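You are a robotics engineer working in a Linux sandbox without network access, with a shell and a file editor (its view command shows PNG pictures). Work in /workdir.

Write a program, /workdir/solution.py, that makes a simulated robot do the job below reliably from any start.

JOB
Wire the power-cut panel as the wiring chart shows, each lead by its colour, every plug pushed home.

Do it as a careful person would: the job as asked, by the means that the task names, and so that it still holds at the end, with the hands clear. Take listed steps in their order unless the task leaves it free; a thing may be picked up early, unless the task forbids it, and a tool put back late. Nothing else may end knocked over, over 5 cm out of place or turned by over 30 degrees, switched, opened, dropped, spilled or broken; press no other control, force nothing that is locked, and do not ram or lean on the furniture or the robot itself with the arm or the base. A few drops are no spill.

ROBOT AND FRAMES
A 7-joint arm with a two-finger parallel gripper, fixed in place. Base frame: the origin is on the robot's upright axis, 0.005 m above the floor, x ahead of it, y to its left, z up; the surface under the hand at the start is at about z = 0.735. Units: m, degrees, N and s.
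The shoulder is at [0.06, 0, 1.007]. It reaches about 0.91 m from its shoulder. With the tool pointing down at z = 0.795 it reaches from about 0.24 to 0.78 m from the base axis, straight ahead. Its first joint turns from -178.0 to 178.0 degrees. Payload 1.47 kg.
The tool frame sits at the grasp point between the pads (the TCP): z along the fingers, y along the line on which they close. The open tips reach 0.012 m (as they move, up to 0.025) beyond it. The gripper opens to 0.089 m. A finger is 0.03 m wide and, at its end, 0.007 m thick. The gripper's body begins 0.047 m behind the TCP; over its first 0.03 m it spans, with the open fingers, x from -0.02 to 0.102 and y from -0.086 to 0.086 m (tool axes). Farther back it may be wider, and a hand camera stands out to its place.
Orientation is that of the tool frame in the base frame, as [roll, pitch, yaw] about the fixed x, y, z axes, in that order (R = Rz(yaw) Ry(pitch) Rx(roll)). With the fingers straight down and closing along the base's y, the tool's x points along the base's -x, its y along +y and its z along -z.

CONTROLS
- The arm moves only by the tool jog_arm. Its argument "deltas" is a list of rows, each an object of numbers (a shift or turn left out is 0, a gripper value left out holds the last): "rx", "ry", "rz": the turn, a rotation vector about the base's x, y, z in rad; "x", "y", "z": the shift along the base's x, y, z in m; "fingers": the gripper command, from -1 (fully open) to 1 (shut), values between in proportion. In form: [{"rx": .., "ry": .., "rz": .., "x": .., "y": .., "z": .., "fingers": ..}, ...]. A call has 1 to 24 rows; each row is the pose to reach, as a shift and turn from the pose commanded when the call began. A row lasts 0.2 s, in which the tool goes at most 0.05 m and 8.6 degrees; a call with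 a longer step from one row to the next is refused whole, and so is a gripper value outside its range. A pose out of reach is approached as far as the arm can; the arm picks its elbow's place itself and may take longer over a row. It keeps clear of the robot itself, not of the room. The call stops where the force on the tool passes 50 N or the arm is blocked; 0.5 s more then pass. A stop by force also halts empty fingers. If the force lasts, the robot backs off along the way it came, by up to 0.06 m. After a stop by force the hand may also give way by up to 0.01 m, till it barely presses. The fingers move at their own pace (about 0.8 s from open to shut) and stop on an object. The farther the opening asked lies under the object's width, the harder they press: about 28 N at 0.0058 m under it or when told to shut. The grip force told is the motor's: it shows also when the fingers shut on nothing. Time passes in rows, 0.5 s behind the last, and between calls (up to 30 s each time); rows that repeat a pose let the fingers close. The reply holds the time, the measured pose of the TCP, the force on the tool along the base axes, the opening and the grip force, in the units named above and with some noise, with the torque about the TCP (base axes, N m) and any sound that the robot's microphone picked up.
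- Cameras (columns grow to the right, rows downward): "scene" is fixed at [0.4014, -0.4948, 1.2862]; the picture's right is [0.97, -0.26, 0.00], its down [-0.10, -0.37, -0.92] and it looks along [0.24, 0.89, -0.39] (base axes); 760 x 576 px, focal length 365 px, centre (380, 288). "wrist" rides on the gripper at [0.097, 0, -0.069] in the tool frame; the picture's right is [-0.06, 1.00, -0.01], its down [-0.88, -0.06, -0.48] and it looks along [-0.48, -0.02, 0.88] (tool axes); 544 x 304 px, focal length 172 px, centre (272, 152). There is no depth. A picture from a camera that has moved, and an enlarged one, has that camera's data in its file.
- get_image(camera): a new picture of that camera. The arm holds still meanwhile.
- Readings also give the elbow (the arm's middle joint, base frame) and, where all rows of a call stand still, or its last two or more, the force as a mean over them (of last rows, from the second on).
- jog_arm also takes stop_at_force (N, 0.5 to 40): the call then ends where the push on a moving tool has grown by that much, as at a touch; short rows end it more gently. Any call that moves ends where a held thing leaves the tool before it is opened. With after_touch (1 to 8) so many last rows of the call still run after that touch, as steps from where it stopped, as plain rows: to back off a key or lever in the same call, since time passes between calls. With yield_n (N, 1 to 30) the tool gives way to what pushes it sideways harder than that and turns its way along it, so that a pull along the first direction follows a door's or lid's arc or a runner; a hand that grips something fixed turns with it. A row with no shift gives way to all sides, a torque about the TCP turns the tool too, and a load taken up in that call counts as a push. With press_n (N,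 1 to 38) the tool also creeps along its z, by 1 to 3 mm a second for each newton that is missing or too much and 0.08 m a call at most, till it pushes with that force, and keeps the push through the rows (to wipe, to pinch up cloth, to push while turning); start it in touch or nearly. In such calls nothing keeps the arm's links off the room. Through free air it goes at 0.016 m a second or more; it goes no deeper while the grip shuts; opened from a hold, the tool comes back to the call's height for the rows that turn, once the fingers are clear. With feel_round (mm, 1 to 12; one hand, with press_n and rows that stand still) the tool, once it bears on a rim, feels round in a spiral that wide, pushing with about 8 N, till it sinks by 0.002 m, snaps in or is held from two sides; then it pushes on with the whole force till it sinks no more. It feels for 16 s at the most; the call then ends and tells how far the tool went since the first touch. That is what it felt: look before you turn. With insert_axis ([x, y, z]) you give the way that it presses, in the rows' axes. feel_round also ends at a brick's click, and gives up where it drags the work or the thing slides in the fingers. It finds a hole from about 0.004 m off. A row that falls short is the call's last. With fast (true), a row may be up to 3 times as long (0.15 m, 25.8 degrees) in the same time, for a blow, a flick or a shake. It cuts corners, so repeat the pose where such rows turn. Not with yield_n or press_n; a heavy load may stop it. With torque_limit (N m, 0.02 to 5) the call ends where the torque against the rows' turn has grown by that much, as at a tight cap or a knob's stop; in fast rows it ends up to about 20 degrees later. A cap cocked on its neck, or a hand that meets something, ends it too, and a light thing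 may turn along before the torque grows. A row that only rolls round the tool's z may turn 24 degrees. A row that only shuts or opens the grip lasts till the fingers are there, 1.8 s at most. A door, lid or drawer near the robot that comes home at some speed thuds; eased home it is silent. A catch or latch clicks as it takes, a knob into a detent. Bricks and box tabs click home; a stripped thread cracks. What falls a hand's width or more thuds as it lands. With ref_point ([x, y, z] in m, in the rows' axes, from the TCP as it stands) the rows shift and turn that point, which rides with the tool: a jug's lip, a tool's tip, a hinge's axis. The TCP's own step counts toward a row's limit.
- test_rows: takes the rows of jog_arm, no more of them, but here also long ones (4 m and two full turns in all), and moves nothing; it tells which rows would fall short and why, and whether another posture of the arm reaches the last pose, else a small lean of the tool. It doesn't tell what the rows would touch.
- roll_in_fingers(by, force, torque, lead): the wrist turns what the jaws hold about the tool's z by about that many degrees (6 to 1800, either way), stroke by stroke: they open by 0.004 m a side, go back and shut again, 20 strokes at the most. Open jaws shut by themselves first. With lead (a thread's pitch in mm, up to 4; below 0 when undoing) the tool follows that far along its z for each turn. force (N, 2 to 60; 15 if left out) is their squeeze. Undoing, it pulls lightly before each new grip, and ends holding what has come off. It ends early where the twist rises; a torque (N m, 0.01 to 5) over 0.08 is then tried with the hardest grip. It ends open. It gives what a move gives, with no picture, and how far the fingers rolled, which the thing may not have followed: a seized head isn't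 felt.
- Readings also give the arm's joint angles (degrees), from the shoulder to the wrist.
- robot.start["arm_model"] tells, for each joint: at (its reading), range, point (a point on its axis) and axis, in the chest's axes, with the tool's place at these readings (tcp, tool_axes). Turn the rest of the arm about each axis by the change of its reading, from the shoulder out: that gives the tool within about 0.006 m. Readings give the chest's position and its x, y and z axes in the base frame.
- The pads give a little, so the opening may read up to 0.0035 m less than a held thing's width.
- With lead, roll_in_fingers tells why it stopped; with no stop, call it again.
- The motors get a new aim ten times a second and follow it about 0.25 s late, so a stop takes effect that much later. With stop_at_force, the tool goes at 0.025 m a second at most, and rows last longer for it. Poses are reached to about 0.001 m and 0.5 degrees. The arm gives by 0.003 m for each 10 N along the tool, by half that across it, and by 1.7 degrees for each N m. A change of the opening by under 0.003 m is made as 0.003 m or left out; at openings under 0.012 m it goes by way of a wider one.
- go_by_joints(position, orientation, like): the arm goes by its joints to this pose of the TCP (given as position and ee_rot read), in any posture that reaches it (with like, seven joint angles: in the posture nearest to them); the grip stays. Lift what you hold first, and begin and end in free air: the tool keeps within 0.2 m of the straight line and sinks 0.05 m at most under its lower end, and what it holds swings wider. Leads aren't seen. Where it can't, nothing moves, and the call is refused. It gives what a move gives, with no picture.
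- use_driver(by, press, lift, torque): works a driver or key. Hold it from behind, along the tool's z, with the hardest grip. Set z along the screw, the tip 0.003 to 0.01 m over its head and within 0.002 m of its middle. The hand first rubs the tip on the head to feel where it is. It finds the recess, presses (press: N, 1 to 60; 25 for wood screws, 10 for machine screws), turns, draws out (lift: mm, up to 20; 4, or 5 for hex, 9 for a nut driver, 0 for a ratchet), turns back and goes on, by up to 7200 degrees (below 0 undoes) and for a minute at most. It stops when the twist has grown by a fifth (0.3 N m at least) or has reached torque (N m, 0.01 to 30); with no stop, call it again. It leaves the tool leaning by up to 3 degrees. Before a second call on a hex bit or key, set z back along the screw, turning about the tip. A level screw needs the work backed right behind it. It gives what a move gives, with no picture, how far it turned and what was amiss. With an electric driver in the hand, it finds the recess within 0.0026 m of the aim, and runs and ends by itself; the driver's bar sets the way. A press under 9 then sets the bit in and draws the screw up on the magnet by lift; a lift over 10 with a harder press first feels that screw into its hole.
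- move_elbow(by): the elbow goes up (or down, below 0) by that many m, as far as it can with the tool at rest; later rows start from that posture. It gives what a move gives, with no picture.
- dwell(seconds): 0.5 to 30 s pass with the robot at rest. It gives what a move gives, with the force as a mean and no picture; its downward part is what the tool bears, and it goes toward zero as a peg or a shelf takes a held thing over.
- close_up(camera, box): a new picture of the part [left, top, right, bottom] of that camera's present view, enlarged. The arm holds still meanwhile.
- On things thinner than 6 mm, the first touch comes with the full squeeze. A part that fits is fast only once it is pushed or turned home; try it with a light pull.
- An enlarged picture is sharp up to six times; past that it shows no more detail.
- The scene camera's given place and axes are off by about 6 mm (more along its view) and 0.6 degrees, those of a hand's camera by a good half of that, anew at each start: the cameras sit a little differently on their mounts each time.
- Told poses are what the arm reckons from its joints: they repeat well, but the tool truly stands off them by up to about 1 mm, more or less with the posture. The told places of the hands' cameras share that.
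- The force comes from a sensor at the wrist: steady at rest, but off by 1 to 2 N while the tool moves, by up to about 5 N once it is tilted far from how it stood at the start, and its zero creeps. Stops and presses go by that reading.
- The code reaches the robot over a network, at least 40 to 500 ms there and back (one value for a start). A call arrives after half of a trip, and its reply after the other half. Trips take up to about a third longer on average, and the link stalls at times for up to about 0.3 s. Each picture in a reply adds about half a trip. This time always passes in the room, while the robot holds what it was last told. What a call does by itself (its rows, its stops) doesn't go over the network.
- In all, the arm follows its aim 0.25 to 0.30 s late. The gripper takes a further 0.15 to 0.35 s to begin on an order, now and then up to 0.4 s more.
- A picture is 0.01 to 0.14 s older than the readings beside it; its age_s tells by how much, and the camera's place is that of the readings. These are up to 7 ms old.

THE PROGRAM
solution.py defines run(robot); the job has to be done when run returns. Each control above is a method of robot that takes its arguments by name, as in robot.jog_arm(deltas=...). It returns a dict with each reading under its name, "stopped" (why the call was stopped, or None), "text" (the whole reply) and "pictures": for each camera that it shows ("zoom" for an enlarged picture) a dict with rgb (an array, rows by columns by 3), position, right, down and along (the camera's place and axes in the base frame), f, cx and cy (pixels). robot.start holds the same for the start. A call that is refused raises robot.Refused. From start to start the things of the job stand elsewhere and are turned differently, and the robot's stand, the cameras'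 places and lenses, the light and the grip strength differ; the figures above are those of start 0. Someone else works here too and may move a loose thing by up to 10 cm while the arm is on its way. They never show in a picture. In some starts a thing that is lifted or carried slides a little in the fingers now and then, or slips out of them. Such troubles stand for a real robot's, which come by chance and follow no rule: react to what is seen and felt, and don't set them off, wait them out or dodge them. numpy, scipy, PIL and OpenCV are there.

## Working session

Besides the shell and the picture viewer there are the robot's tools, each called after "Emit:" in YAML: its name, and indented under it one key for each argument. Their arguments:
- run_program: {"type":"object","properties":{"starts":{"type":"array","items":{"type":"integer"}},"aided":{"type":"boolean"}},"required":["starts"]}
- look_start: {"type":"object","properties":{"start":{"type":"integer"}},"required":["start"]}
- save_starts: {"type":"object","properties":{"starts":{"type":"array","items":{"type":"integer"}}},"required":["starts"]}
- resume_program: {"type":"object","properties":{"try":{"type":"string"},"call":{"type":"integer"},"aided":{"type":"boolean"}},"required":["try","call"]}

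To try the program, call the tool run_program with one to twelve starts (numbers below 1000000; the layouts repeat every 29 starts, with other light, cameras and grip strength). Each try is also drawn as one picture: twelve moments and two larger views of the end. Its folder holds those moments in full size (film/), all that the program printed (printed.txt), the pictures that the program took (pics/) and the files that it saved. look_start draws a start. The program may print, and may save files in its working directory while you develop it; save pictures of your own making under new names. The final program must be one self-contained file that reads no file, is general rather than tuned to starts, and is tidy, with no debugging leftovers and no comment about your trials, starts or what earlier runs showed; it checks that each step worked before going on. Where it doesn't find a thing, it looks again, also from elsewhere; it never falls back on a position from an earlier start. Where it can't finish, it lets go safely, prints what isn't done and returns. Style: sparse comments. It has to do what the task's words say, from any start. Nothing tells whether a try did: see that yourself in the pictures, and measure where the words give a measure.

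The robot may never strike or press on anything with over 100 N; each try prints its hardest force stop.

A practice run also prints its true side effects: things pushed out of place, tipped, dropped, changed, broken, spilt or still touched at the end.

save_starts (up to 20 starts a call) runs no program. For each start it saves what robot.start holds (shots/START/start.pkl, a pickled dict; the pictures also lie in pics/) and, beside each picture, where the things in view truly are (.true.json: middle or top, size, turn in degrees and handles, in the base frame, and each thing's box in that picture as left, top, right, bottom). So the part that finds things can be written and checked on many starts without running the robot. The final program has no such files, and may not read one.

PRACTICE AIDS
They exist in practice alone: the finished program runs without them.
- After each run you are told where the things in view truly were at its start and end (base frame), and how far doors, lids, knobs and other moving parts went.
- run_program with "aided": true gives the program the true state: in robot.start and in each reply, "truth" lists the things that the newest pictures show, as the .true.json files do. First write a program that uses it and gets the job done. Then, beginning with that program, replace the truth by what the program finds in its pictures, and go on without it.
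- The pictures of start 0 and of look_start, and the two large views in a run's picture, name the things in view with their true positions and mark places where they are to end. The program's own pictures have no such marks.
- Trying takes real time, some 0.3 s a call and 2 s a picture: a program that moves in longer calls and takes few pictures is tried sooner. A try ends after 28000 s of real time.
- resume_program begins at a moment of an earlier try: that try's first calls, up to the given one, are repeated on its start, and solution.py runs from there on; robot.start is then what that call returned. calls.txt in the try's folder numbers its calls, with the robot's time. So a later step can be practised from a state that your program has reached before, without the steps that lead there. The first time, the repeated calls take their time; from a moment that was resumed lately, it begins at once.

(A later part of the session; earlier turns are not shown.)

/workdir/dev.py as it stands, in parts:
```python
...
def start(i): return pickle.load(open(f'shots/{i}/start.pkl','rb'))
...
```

View /workdir/pics/m1.png

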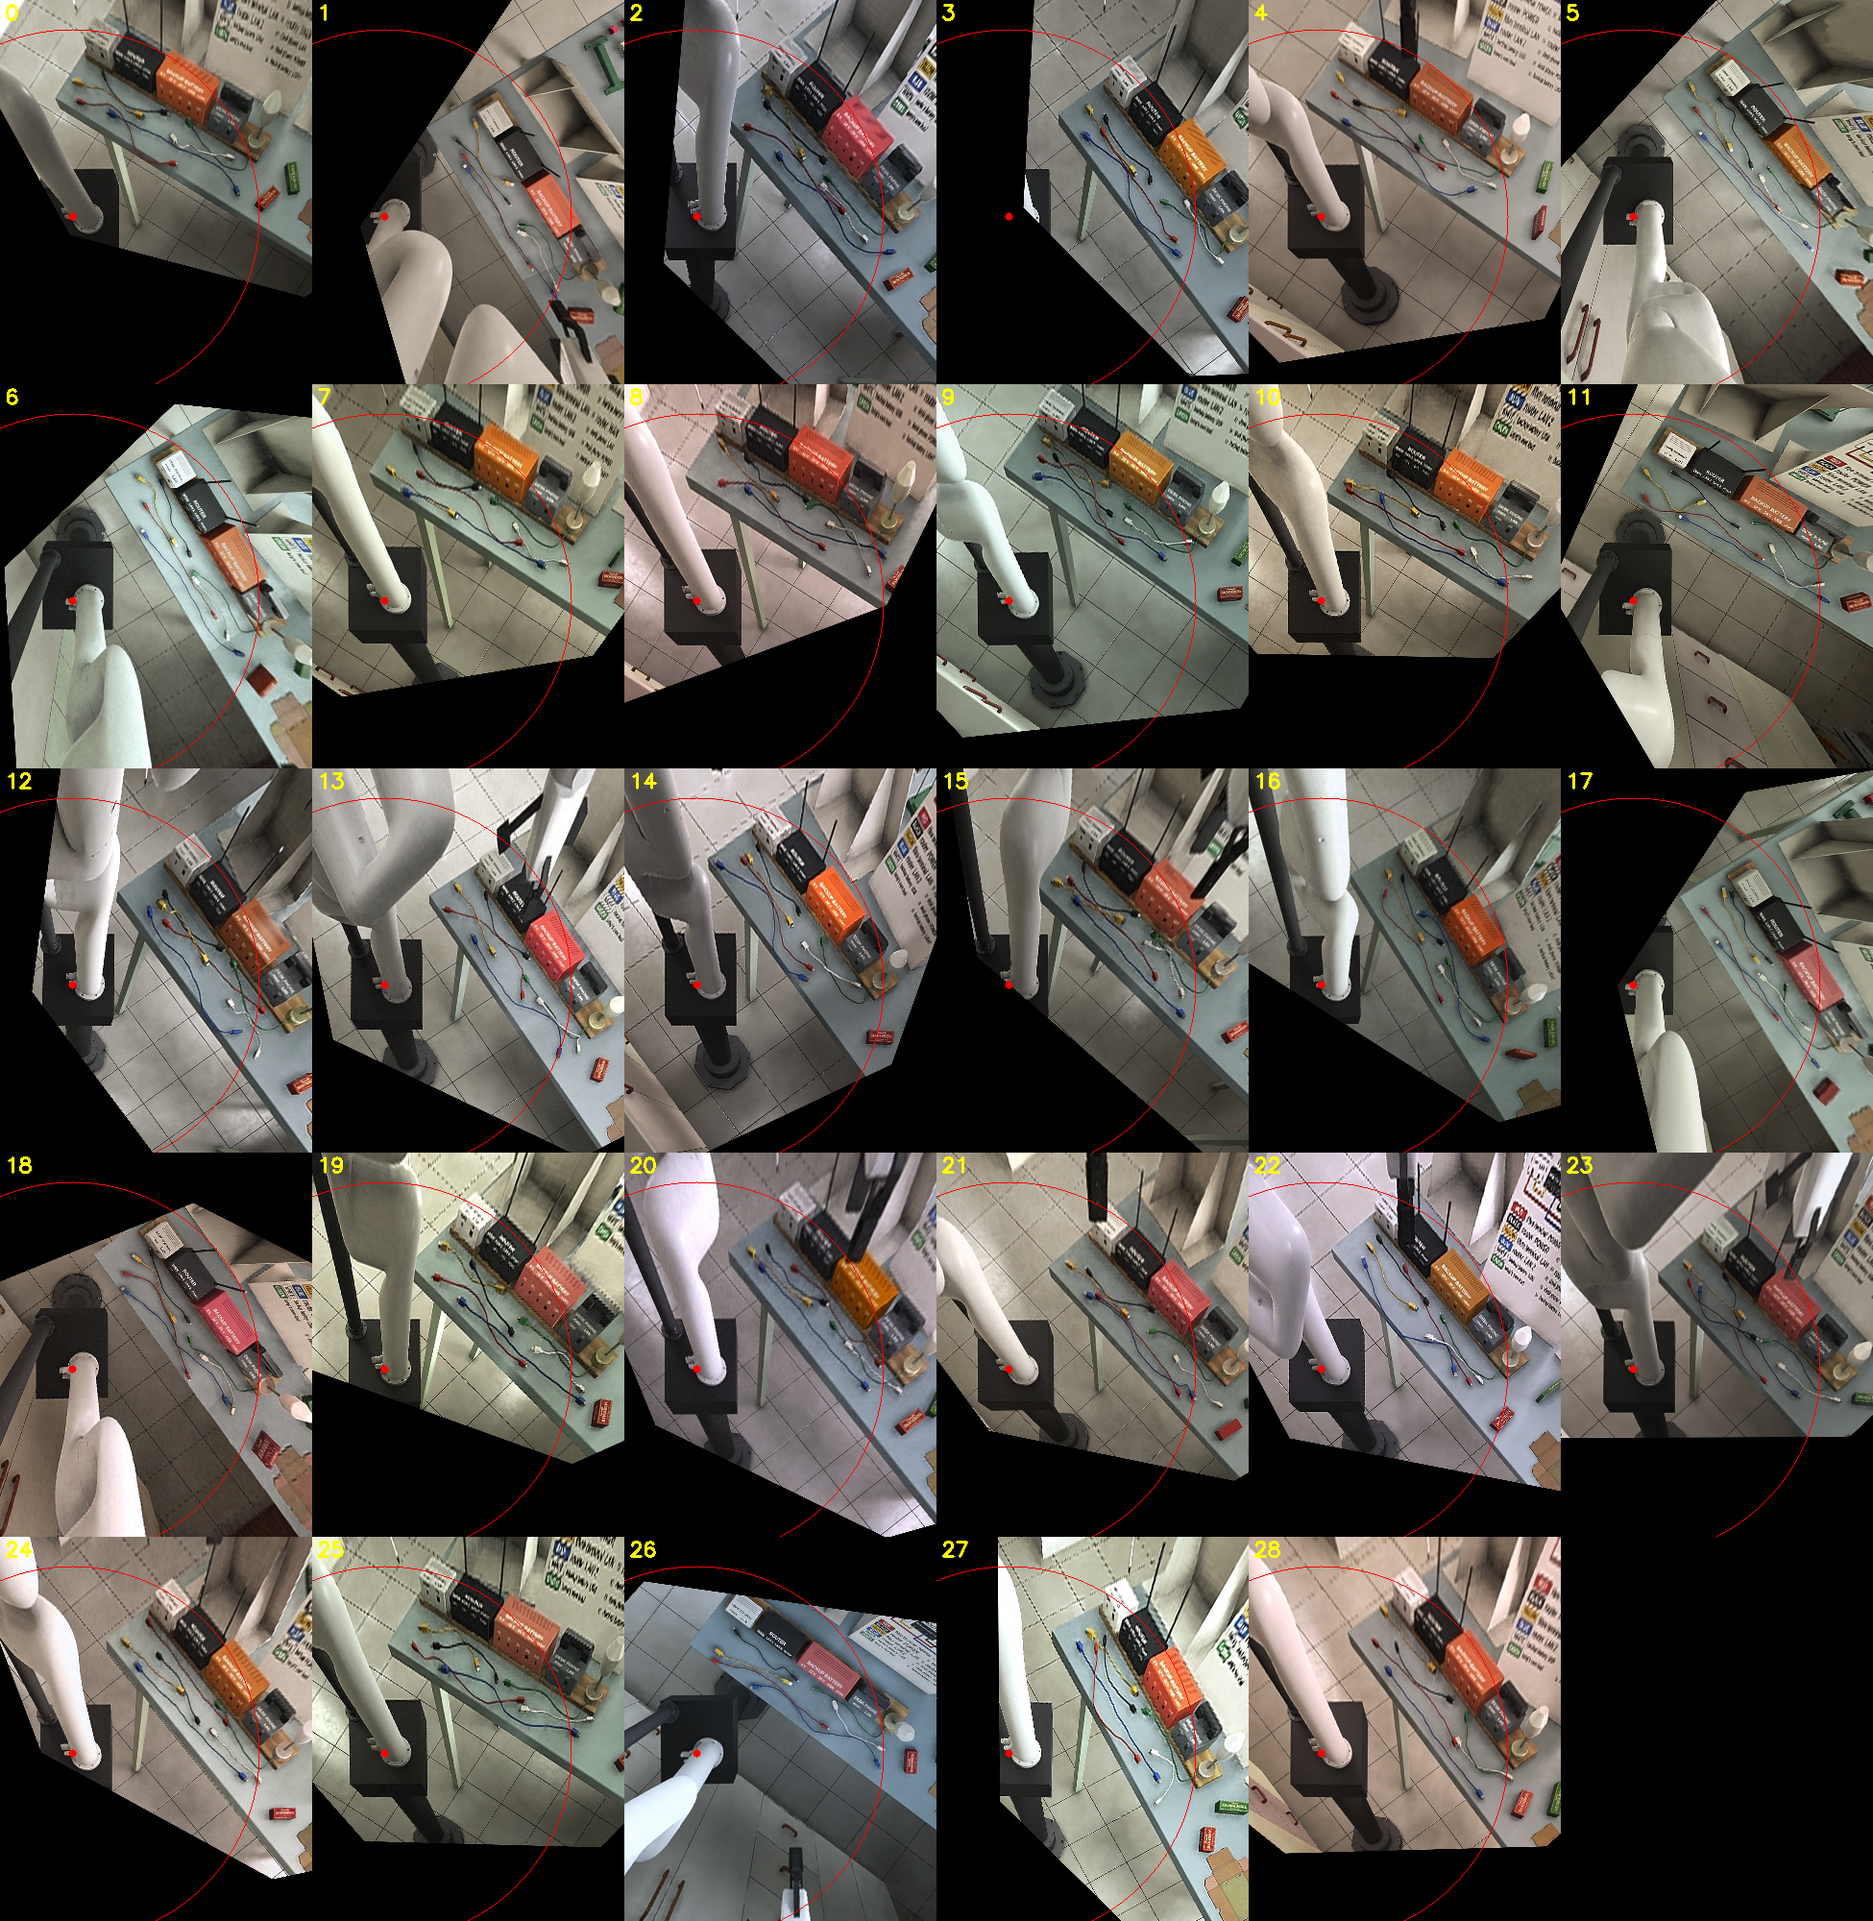

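```bash
cd /workdir && cat > solution.py <<'E'
import numpy as np, time
from scipy.spatial.transform import Rotation as Ro
def tool(yaw,pitch=0):
    return Ro.from_euler('z',yaw,degrees=True)*Ro.from_euler('y',180-pitch,degrees=True)
class A:
    def __init__(s,robot):
        s.r=robot;s.p=np.array(robot.start['position']);s.R=Ro.from_euler('xyz',robot.start['ee_rot'],degrees=True)
    def go(s,p,R,f=None,**k):
        d=np.array(p)-s.p;rv=(R*s.R.inv()).as_rotvec()
        n=int(max(np.linalg.norm(d)/0.04,np.linalg.norm(rv)/0.13))+1
        rows=[dict(zip(['x','y','z','rx','ry','rz'],map(float,np.r_[d,rv]*(i+1)/n))) for i in range(n)]
        if f is not None:
            for r in rows:r['fingers']=f
        r=s.r.jog_arm(deltas=rows,**k);s.p=np.array(p);s.R=R
        print(r['text'],list(r),list(r['pictures']));return r
def run(robot):
    a=A(robot)
    t=time.time()
    r=robot.close_up(camera='scene',box=[335,215,480,325]);print(r['text'],r['pictures']['zoom']['rgb'].shape,time.time()-t)
    o=np.array([0.04,0.67,0.735]);u=np.array([0.86,-0.51,0]);n=np.array([0.51,0.86,0]);z=np.array([0,0,1.])
    for x in [0.08,0.25,0.45,0.65]:
        a.go(o+u*x-n*0.04+z*0.07,tool(59))
        t=time.time()
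        r=robot.get_image(camera='wrist');print(time.time()-t)
        r=robot.close_up(camera='wrist',box=[0,0,544,304]);print(r['text'],r['pictures']['zoom']['rgb'].shape,time.time()-t)
        r=robot.close_up(camera='wrist',box=[172,120,372,260]);print(r['text'],r['pictures']['zoom']['rgb'].shape,time.time()-t)
    a.go(o+u*0.42-n*0.08+z*0.25,tool(59,-25))
    r=robot.close_up(camera='wrist',box=[0,0,544,304])
    r=robot.close_up(camera='scene',box=[180,150,480,400])
E
```

```text
(no output)
```

Emit:
run_program:
  starts: [0]
  aided: true

```text
start 0: the program ran to its end; ended at 14 s after 20 calls; force stops 0; side effects: none; picture: runs/003_start0/film.png
truly, at the start (base frame, m): red lead middle [0.22, 0.38, 0.737]; red plug middle [0.02, 0.503, 0.741], turned 79.0 degrees; red plug middle [0.413, 0.236, 0.741], turned -96.0 degrees; black lead middle [0.228, 0.505, 0.738]; black plug middle [0.121, 0.615, 0.741], turned 24.0 degrees; black plug middle [0.376, 0.454, 0.741], turned -101.0 degrees; yellow lead middle [0.149, 0.528, 0.738]; yellow plug middle [0.011, 0.586, 0.741], turned 75.0 degrees; yellow plug middle [0.272, 0.442, 0.741], turned -113.0 degrees; blue lead middle [0.44, 0.307, 0.738]; blue plug middle [0.156, 0.449, 0.742], turned 63.0 degrees; blue plug middle [0.682, 0.119, 0.741], turned -157.0 degrees; white lead middle [0.527, 0.295, 0.739]; white plug middle [0.416, 0.345, 0.74], turned 39.0 degrees; white plug middle [0.655, 0.258, 0.742], turned -107.0 degrees; green lead middle [0.617, 0.277, 0.739]
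truly, at the end (base frame, m): red lead middle [0.22, 0.38, 0.737]; red plug middle [0.02, 0.503, 0.741], turned 79.0 degrees; red plug middle [0.413, 0.236, 0.741], turned -96.0 degrees; black lead middle [0.228, 0.505, 0.738]; black plug middle [0.121, 0.615, 0.741], turned 24.0 degrees; black plug middle [0.376, 0.454, 0.741], turned -101.0 degrees; yellow lead middle [0.149, 0.528, 0.738]; yellow plug middle [0.011, 0.586, 0.741], turned 75.0 degrees; yellow plug middle [0.272, 0.442, 0.741], turned -113.0 degrees; blue lead middle [0.44, 0.307, 0.738]; blue plug middle [0.156, 0.449, 0.742], turned 63.0 degrees; blue plug middle [0.682, 0.119, 0.741], turned -157.0 degrees; white lead middle [0.527, 0.295, 0.739]; white plug middle [0.416, 0.345, 0.74], turned 39.0 degrees; white plug middle [0.655, 0.258, 0.742], turned -107.0 degrees; green lead middle [0.617, 0.277, 0.739]
', 'truth', 'pictures'] []
0.5624215602874756
1.00 times; it has an f, cx and cy of its own (304, 544, 3) 0.9166357517242432
2.17 times; it has an f, cx and cy of its own (304, 544, 3) 1.2831413745880127
t: 8.9
position: [0.4071, 0.4059, 0.8052]
ee_rot: [-179.8, 0.1, -121.2]
wrist_force: [0.2, -0.2, -0.1]
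torque: [0.02, 0.03, -0.02]
opening: 0.0888
grip_force: 0.1
joint angles: [20.2, 28.4, 31.6, 112.4, -21.0, 44.8, -175.0]
elbow: [0.218, 0.0871, 1.244]
joints allow a turn about the tool's z of: [360.0, -20.0]
chest position: [0.0002, -0.0001, 1.0071]
chest axes: [[1.0, -0.0001, 0.0], [0.0001, 1.0, 0.0], [0.0, 0.0, 1.0]] ['stopped', 'text', 't', 'position', 'ee_rot', 'wrist_force', 'torque', 'opening', 'grip_force', 'joint angles', 'elbow', "joints allow a turn about the tool's z of", 'chest position', 'chest axes', 'truth', 'pictures'] []
0.41202521324157715
1.00 times; it has an f, cx and cy of its own (304, 544, 3) 0.8374156951904297
2.17 times; it has an f, cx and cy of its own (304, 544, 3) 1.2271819114685059
t: 11.2
position: [0.5789, 0.3048, 0.8058]
ee_rot: [179.8, 0.0, -121.0]
wrist_force: [0.0, 0.6, 0.1]
torque: [-0.08, 0.0, 0.0]
opening: 0.0888
grip_force: 0.0
joint angles: [-17.8, 64.4, 71.1, 89.8, -62.9, 73.1, -175.4]
elbow: [0.334, -0.036, 1.1181]
joints allow a turn about the tool's z of: [360.0, 0.0]
chest position: [0.0001, 0.0, 1.0071]
chest axes: [[1.0, -0.0002, 0.0], [0.0002, 1.0, -0.0001], [0.0, 0.0001, 1.0]] ['stopped', 'text', 't', 'position', 'ee_rot', 'wrist_force', 'torque', 'opening', 'grip_force', 'joint angles', 'elbow', "joints allow a turn about the tool's z of", 'chest position', 'chest axes', 'truth', 'pictures'] []
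0.42305469512939453
1.00 times; it has an f, cx and cy of its own (304, 544, 3) 0.804743766784668
2.17 times; it has an f, cx and cy of its own (304, 544, 3) 1.2001385688781738
t: 14.0
position: [0.3611, 0.3866, 0.9855]
ee_rot: [-179.8, -25.1, -121.2]
wrist_force: [0.6, 0.4, 0.0]
torque: [-0.07, 0.09, -0.01]
opening: 0.0888
grip_force: 0.1
joint angles: [8.3, 48.6, 75.7, 75.6, -38.1, 112.8, -159.1]
elbow: [0.2791, 0.0829, 1.1911]
joints allow a turn about the tool's z of: [360.0, -30.0]
chest position: [0.0002, 0.0, 1.0071]
chest axes: [[1.0, 0.0, -0.0001], [0.0, 1.0, 0.0], [0.0001, 0.0, 1.0]] ['stopped', 'text', 't', 'position', 'ee_rot', 'wrist_force', 'torque', 'opening', 'grip_force', 'joint angles', 'elbow', "joints allow a turn about the tool's z of", 'chest position', 'chest axes', 'truth', 'pictures'] []
```

```bash
cd /workdir && ls runs/003_start0 runs/003_start0/pics; cat runs/003_start0/calls.txt | cut -c1-200; head -40 runs/003_start0/printed.txt | cut -c1-200; cat runs/003_start0/pics/001*.json
```

```text
runs/003_start0:
calls.txt
film
film.png
pics
printed.txt
solution.py

runs/003_start0/pics:
000_scene.json
000_scene.png
000_wrist.json
000_wrist.png
001_zoom.json
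001_zoom.png
003_wrist.json
003_wrist.png
004_zoom.json
004_zoom.png
005_zoom.json
005_zoom.png
008_wrist.json
008_wrist.png
009_zoom.json
009_zoom.png
010_zoom.json
010_zoom.png
012_wrist.json
012_wrist.png
013_zoom.json
013_zoom.png
014_zoom.json
014_zoom.png
016_wrist.json
016_wrist.png
017_zoom.json
017_zoom.png
018_zoom.json
018_zoom.png
021_zoom.json
021_zoom.png
022_zoom.json
022_zoom.png
1 0.1 s close_up
2 3.4 s jog_arm
3 3.6 s get_image
4 3.8 s close_up
5 4.0 s close_up
6 6.5 s jog_arm
7 6.7 s get_image
8 6.8 s close_up
9 7.0 s close_up
10 8.9 s jog_arm
11 9.0 s get_image
12 9.2 s close_up
13 9.4 s close_up
14 11.2 s jog_arm
15 11.3 s get_image
16 11.5 s close_up
17 11.7 s close_up
18 14.0 s jog_arm
19 14.1 s close_up
20 14.3 s close_up
5.24 times; it has an f, cx and cy of its own (576, 760, 3) 0.8346612453460693
t: 3.4
position: [0.089, 0.594, 0.8061]
ee_rot: [-179.9, 0.1, -121.2]
wrist_force: [0.2, 0.0, 0.0]
torque: [-0.01, 0.03, 0.0]
opening: 0.0888
grip_force: 0.0
joint angles: [72.9, 35.8, 17.1, 96.2, -13.2, 49.9, -143.4]
elbow: [0.1081, 0.2072, 1.2149]
joints allow a turn about the tool's z of: [250.0, -50.0]
chest position: [0.0001, 0.0, 1.0071]
chest axes: [[1.0, 0.0, 0.0], [0.0, 1.0, 0.0], [0.0, 0.0, 1.0]] ['stopped', 'text', 't', 'position', 'ee_rot', 'wrist_force', 'torque', 'opening', 'grip_force', 'joint angles', 'elbow', "joints allow 
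0.5501067638397217
1.00 times; it has an f, cx and cy of its own (304, 544, 3) 0.9539835453033447
2.17 times; it has an f, cx and cy of its own (304, 544, 3) 1.4168965816497803
t: 6.5
position: [0.2346, 0.5086, 0.8049]
ee_rot: [-179.9, 0.1, -121.1]
wrist_force: [0.1, -0.1, 0.0]
torque: [0.0, 0.01, 0.0]
opening: 0.0888
grip_force: 0.1
joint angles: [56.7, 26.0, 15.4, 111.9, -10.0, 43.3, -160.9]
elbow: [0.1439, 0.1529, 1.248]
joints allow a turn about the tool's z of: [360.0, -40.0]
chest position: [0.0001, 0.0, 1.0071]
chest axes: [[1.0, 0.0, 0.0], [0.0, 1.0, 0.0], [0.0, 0.0, 1.0]] ['stopped', 'text', 't', 'position', 'ee_rot', 'wrist_force', 'torque', 'opening', 'grip_force', 'joint angles', 'elbow', "joints allow 
0.5624215602874756
1.00 times; it has an f, cx and cy of its own (304, 544, 3) 0.9166357517242432
2.17 times; it has an f, cx and cy of its own (304, 544, 3) 1.2831413745880127
t: 8.9
position: [0.4071, 0.4059, 0.8052]
ee_rot: [-179.8, 0.1, -121.2]
wrist_force: [0.2, -0.2, -0.1]
torque: [0.02, 0.03, -0.02]
opening: 0.0888
grip_force: 0.1
joint angles: [20.2, 28.4, 31.6, 112.4, -21.0, 44.8, -175.0]
elbow: [0.218, 0.0871, 1.244]
{"position": [0.4014, -0.4948, 1.2862], "right": [0.9666, -0.2563, 0.0], "down": [-0.0992, -0.3742, -0.922], "along": [0.2363, 0.8912, -0.3872], "f": 1911.9, "cx": 236.0, "cy": 382.3, "age_s": 0.077}
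```

View /workdir/runs/003_start0/film.png

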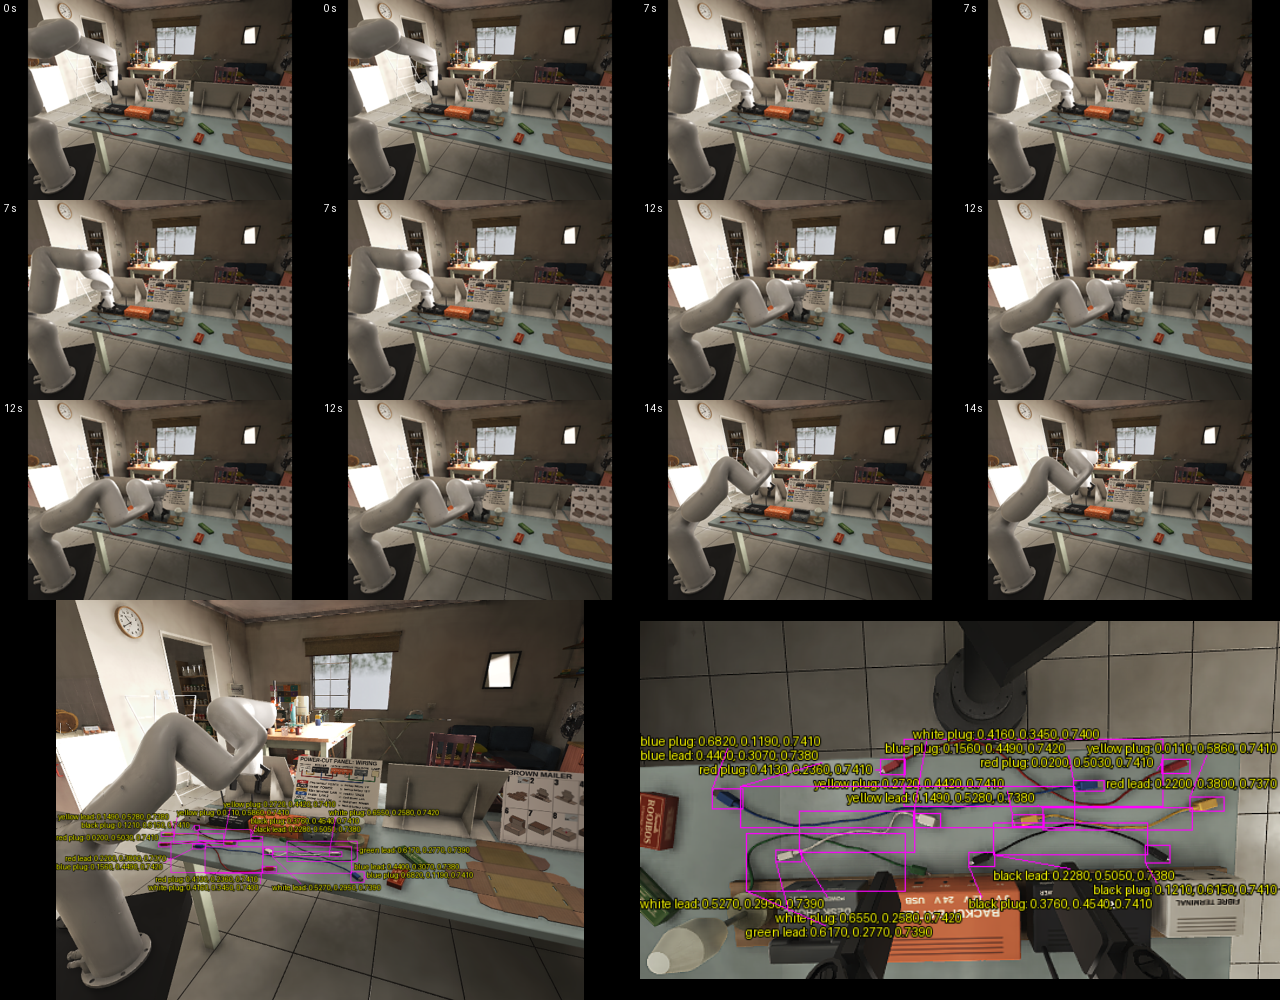

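```bash
cd /workdir && python3 - <<'E'
import cv2,numpy as np
d='runs/003_start0/pics/'
L=[['003_wrist','004_zoom','005_zoom'],['008_wrist','009_zoom','010_zoom'],['012_wrist','013_zoom','014_zoom'],['016_wrist','017_zoom','018_zoom']]
cv2.imwrite('pics/m1.png',np.vstack([np.hstack([cv2.imread(d+n+'.png')[::-1,::-1] for n in r]) for r in L]))
E
cat runs/003_start0/pics/005_zoom.json
```

```text
{"position": [0.0395, 0.513, 0.8757], "right": [-0.8229, 0.568, 0.0124], "down": [0.5024, 0.7173, 0.4827], "along": [0.2653, 0.4034, -0.8757], "f": 372.4, "cx": 272.0, "cy": 69.5, "age_s": 0.039}
```

View /workdir/runs/003_start0/pics/001_zoom.png

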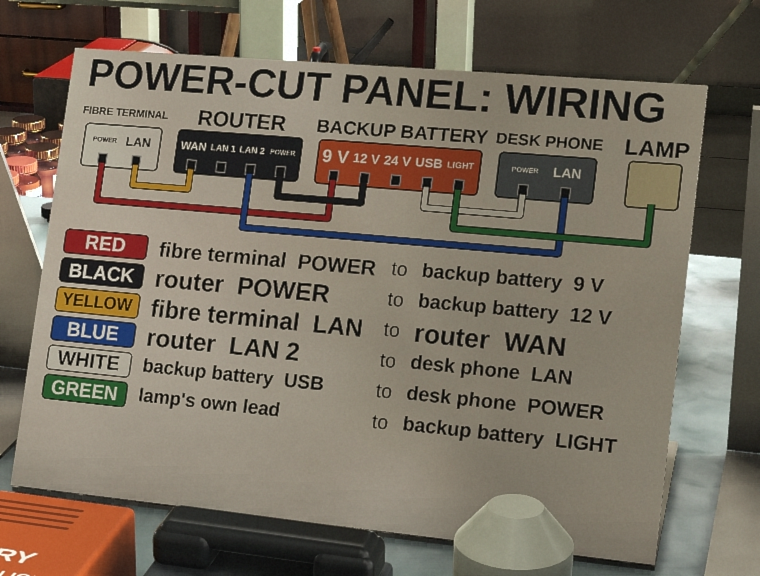

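View /workdir/pics/m1.png

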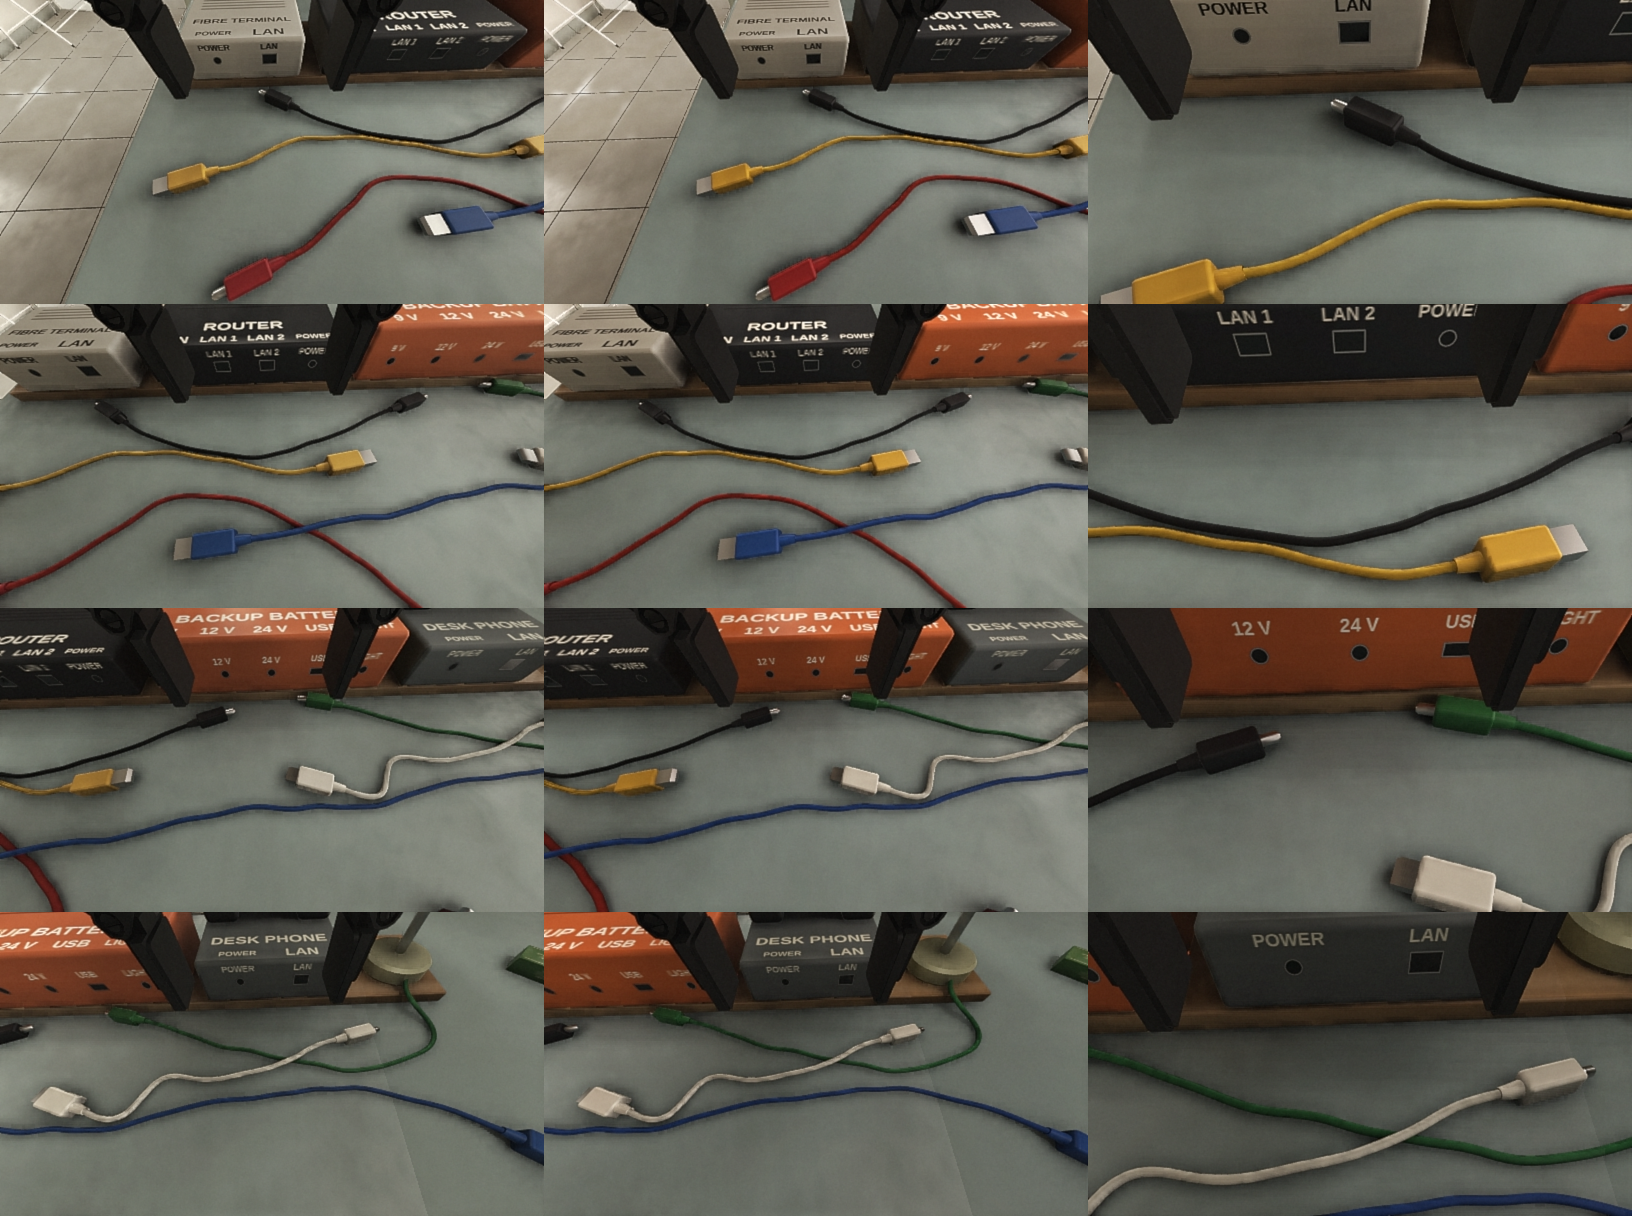

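```bash
cd /workdir && cat > exp_base.py <<'E'
import numpy as np, time, pickle
from scipy.spatial.transform import Rotation as Ro
Z=np.array([0,0,1.])
def tool(yaw,tilt=0,roll=0):
    return Ro.from_euler('z',yaw,degrees=True)*Ro.from_euler('x',roll,degrees=True)*Ro.from_euler('y',-tilt,degrees=True)*Ro.from_euler('x',180,degrees=True)
def hd(y): return np.array([np.cos(np.radians(y)),np.sin(np.radians(y)),0])
class A:
    def __init__(s,robot):
        s.r=robot;s.up(robot.start);s.log=[]
        w=robot.get_image(camera='wrist')['pictures']['wrist'];s.f=w['f']
        s.ct=s.R.inv().apply(np.array(w['position'])-s.p);s.cR=s.R.inv().apply([w['right'],w['down'],w['along']]).T
    def up(s,r):
        s.last=r;s.p=np.array(r['position']);s.R=Ro.from_euler('xyz',r['ee_rot'],degrees=True)
    def show(s,r):
        print(' | '.join(l for l in r['text'].split('\n') if not l.startswith(('chest','elbow','joints allow'))))
    def go(s,p,R=None,f=None,step=0.04,hold=0,**k):
        R=s.R if R is None else R
        d=np.array(p)-s.p;rv=(R*s.R.inv()).as_rotvec()
        n=min(24-hold,int(max(np.linalg.norm(d)/step,np.linalg.norm(rv)/0.13))+1)
        rows=[dict(zip(['x','y','z','rx','ry','rz'],map(float,np.r_[d,rv]*min(n,i+1)/n))) for i in range(n+hold)]
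        if f is not None:
            for r in rows:r['fingers']=f
        r=s.r.jog_arm(deltas=rows,**k);s.up(r);s.show(r)
        return r
    def home(s,p,R):
        az=np.degrees(np.arctan2(p[1],p[0]-0.06))
        r=s.r.go_by_joints(position=list(map(float,p)),orientation=list(R.as_euler('xyz',degrees=True)),like=[az,0,0,100,0,60,0]);s.up(r);s.show(r)
    def shot(s,P=None,zoom=1,tag=''):
        if P is None: r=s.r.get_image(camera='wrist');c=r['pictures']['wrist']
        else:
            q=s.cR.T@(s.R.inv().apply(P-s.p)-s.ct);u=272+s.f*q[0]/q[2];v=152+s.f*q[1]/q[2]
            w=272/zoom;h=152/zoom;u=np.clip(u,w,544-w);v=np.clip(v,h,304-h)
            r=s.r.close_up(camera='wrist',box=[float(x) for x in (u-w,v-h,u+w,v+h)]);c=r['pictures']['zoom']
        c=dict(c,tp=s.p,tR=s.R.as_matrix(),tag=tag,truth=r.get('truth'));s.log.append(c);s.rep=r;return c
    def cam(s,C,R):
        return s.go(C-R.apply(s.ct),R,hold=1)
    def dump(s): pickle.dump(s.log,open('log.pkl','wb'))
E
cat exp_base.py > solution.py; cat >> solution.py <<'E'
def run(robot):
    a=A(robot)
    o=np.array([0.04,0.67,0.735]);u=hd(-31);n=hd(59)
    a.home(o+u*0.4-n*0.15+Z*0.25,tool(59,30))
    a.shot(tag='top');print(a.rep['text'],list(a.rep))
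    for x in [0.08,0.25,0.45,0.62]:
        T=o+u*x+n*0.03+Z*0.035
        for dy,tilt,el in [(0,50,45),(35,45,50),(-35,45,50),(0,30,65)]:
            a.cam(T-hd(59+dy*0.5)*0.22*np.cos(np.radians(el))+Z*0.22*np.sin(np.radians(el)),tool(59+dy,tilt))
            a.shot(tag='full');a.shot(T,2.5,tag='z')
    print(a.rep['text'],list(a.rep))
    for P,yaw in [([0.272,0.442,0.741],-23),([0.416,0.345,0.74],129),([0.413,0.236,0.741],-6),([0.156,0.449,0.742],153)]:
        P=np.array(P)
        a.go(a.p*[1,1,0]+Z*0.88)
        a.go(P+Z*0.14,tool(yaw,30))
        a.go(P+Z*0.04,tool(yaw,30),f=0.3,hold=3)
        a.shot(tag='pf');a.shot(P,6,tag='p')
        a.go(P+Z*0.04+hd(yaw)*0.02,tool(yaw,0))
        a.shot(P,6,tag='p')
    a.dump()
E
```

```text
(no output)
```

Emit:
run_program:
  starts: [0]
  aided: true

```text
start 0: the program ran to its end; ended at 87 s after 79 calls; force stops 0; side effects: none; picture: runs/004_start0/film.png
truly, at the start (base frame, m): red lead middle [0.22, 0.38, 0.737]; red plug middle [0.02, 0.503, 0.741], turned 79.0 degrees; red plug middle [0.413, 0.236, 0.741], turned -96.0 degrees; black lead middle [0.228, 0.505, 0.738]; black plug middle [0.121, 0.615, 0.741], turned 24.0 degrees; black plug middle [0.376, 0.454, 0.741], turned -101.0 degrees; yellow lead middle [0.149, 0.528, 0.738]; yellow plug middle [0.011, 0.586, 0.741], turned 75.0 degrees; yellow plug middle [0.272, 0.442, 0.741], turned -113.0 degrees; blue lead middle [0.44, 0.307, 0.738]; blue plug middle [0.156, 0.449, 0.742], turned 63.0 degrees; blue plug middle [0.682, 0.119, 0.741], turned -157.0 degrees; white lead middle [0.527, 0.295, 0.739]; white plug middle [0.416, 0.345, 0.74], turned 39.0 degrees; white plug middle [0.655, 0.258, 0.742], turned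 -107.0 degrees; green lead middle [0.617, 0.277, 0.739]
truly, at the end (base frame, m): red lead middle [0.22, 0.38, 0.737]; red plug middle [0.02, 0.503, 0.741], turned 79.0 degrees; red plug middle [0.413, 0.236, 0.741], turned -96.0 degrees; black lead middle [0.228, 0.505, 0.738]; black plug middle [0.121, 0.615, 0.741], turned 24.0 degrees; black plug middle [0.376, 0.454, 0.741], turned -101.0 degrees; yellow lead middle [0.149, 0.528, 0.738]; yellow plug middle [0.272, 0.442, 0.741], turned -113.0 degrees; blue lead middle [0.44, 0.307, 0.738]; blue plug middle [0.156, 0.449, 0.742], turned 63.0 degrees; blue plug middle [0.682, 0.119, 0.741], turned -157.0 degrees; white lead middle [0.527, 0.295, 0.739]; white plug middle [0.416, 0.345, 0.74], turned 39.0 degrees; white plug middle [0.655, 0.258, 0.742], turned -107.0 degrees; green lead middle [0.617, 0.277, 0.739]; green plug middle [0.479, 0.41, 0.741], turned 42.0 degrees
115.4, -56.6, 72.6, -55.2]
t: 64.6 | position: [0.4166, 0.3452, 0.7797] | ee_rot: [-179.7, -29.9, 128.6] | wrist_force: [-0.2, 0.3, 0.6] | mean force: [-0.16, 0.45, 0.23] | torque: [-0.05, -0.1, -0.01] | opening: 0.0308 | grip_force: 0.0 | joint angles: [-37.4, 87.5, 83.8, 116.2, -65.5, 65.4, -56.9]
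t: 66.7 | position: [0.4039, 0.3601, 0.7799] | ee_rot: [180.0, -0.1, 128.8] | wrist_force: [0.1, 0.3, 0.0] | torque: [-0.04, 0.01, 0.01] | opening: 0.0308 | grip_force: 0.1 | joint angles: [-21.4, 69.8, 81.7, 116.1, -74.9, 74.0, -37.7]
t: 68.2 | position: [0.4036, 0.3603, 0.8806] | ee_rot: [179.8, -0.3, 128.9] | wrist_force: [0.0, -0.2, 0.1] | torque: [0.03, 0.0, -0.01] | opening: 0.0308 | grip_force: 0.1 | joint angles: [-24.0, 64.2, 93.2, 113.1, -64.9, 82.5, -40.6]
t: 72.7 | position: [0.4134, 0.236, 0.8806] | ee_rot: [-179.9, -29.6, -5.8] | wrist_force: [0.1, 0.4, -0.4] | torque: [-0.09, -0.02, -0.04] | opening: 0.0308 | grip_force: 0.1 | joint angles: [-58.9, 45.2, 106.2, 146.1, -83.7, 65.2, 104.4]
t: 74.5 | position: [0.4122, 0.2362, 0.7813] | ee_rot: [179.9, -30.1, -5.8] | wrist_force: [-0.1, 0.1, 0.0] | mean force: [0.11, 0.42, -0.44] | torque: [-0.04, -0.01, 0.0] | opening: 0.0308 | grip_force: 0.0 | joint angles: [-42.3, 43.9, 81.7, 146.4, -100.9, 58.8, 118.6]
t: 76.6 | position: [0.4324, 0.2341, 0.7811] | ee_rot: [179.9, 0.1, -6.1] | wrist_force: [0.4, 0.1, -0.2] | torque: [0.0, 0.05, 0.0] | opening: 0.0308 | grip_force: 0.0 | joint angles: [-43.5, 57.4, 80.2, 129.2, -68.4, 63.3, 83.7]
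t: 78.1 | position: [0.4333, 0.2332, 0.8798] | ee_rot: [179.9, 0.0, -6.2] | wrist_force: [0.1, 0.5, 0.0] | torque: [-0.08, 0.01, -0.01] | opening: 0.0308 | grip_force: 0.1 | joint angles: [-50.2, 53.3, 95.5, 126.3, -56.6, 73.1, 79.0]
t: 83.2 | position: [0.156, 0.4494, 0.8822] | ee_rot: [-179.9, -30.2, 153.0] | wrist_force: [-0.5, 0.0, 0.8] | torque: [0.01, -0.13, -0.03] | opening: 0.0308 | grip_force: 0.0 | joint angles: [-13.2, 87.2, 98.1, 126.7, -63.3, 71.5, -41.4]
t: 85.0 | position: [0.1557, 0.4487, 0.7814] | ee_rot: [-179.9, -29.7, 153.0] | wrist_force: [-0.2, -0.2, 0.5] | mean force: [-0.23, 0.19, 0.16] | torque: [0.04, -0.08, -0.03] | opening: 0.0308 | grip_force: 0.0 | joint angles: [-13.5, 91.7, 84.7, 128.0, -74.6, 64.2, -43.5]
t: 86.9 | position: [0.1383, 0.4585, 0.7817] | ee_rot: [179.8, -0.2, 152.8] | wrist_force: [-0.1, 0.1, -0.2] | torque: [-0.01, -0.02, 0.0] | opening: 0.0308 | grip_force: 0.0 | joint angles: [6.7, 73.6, 85.8, 123.2, -78.4, 77.5, -24.8]
```

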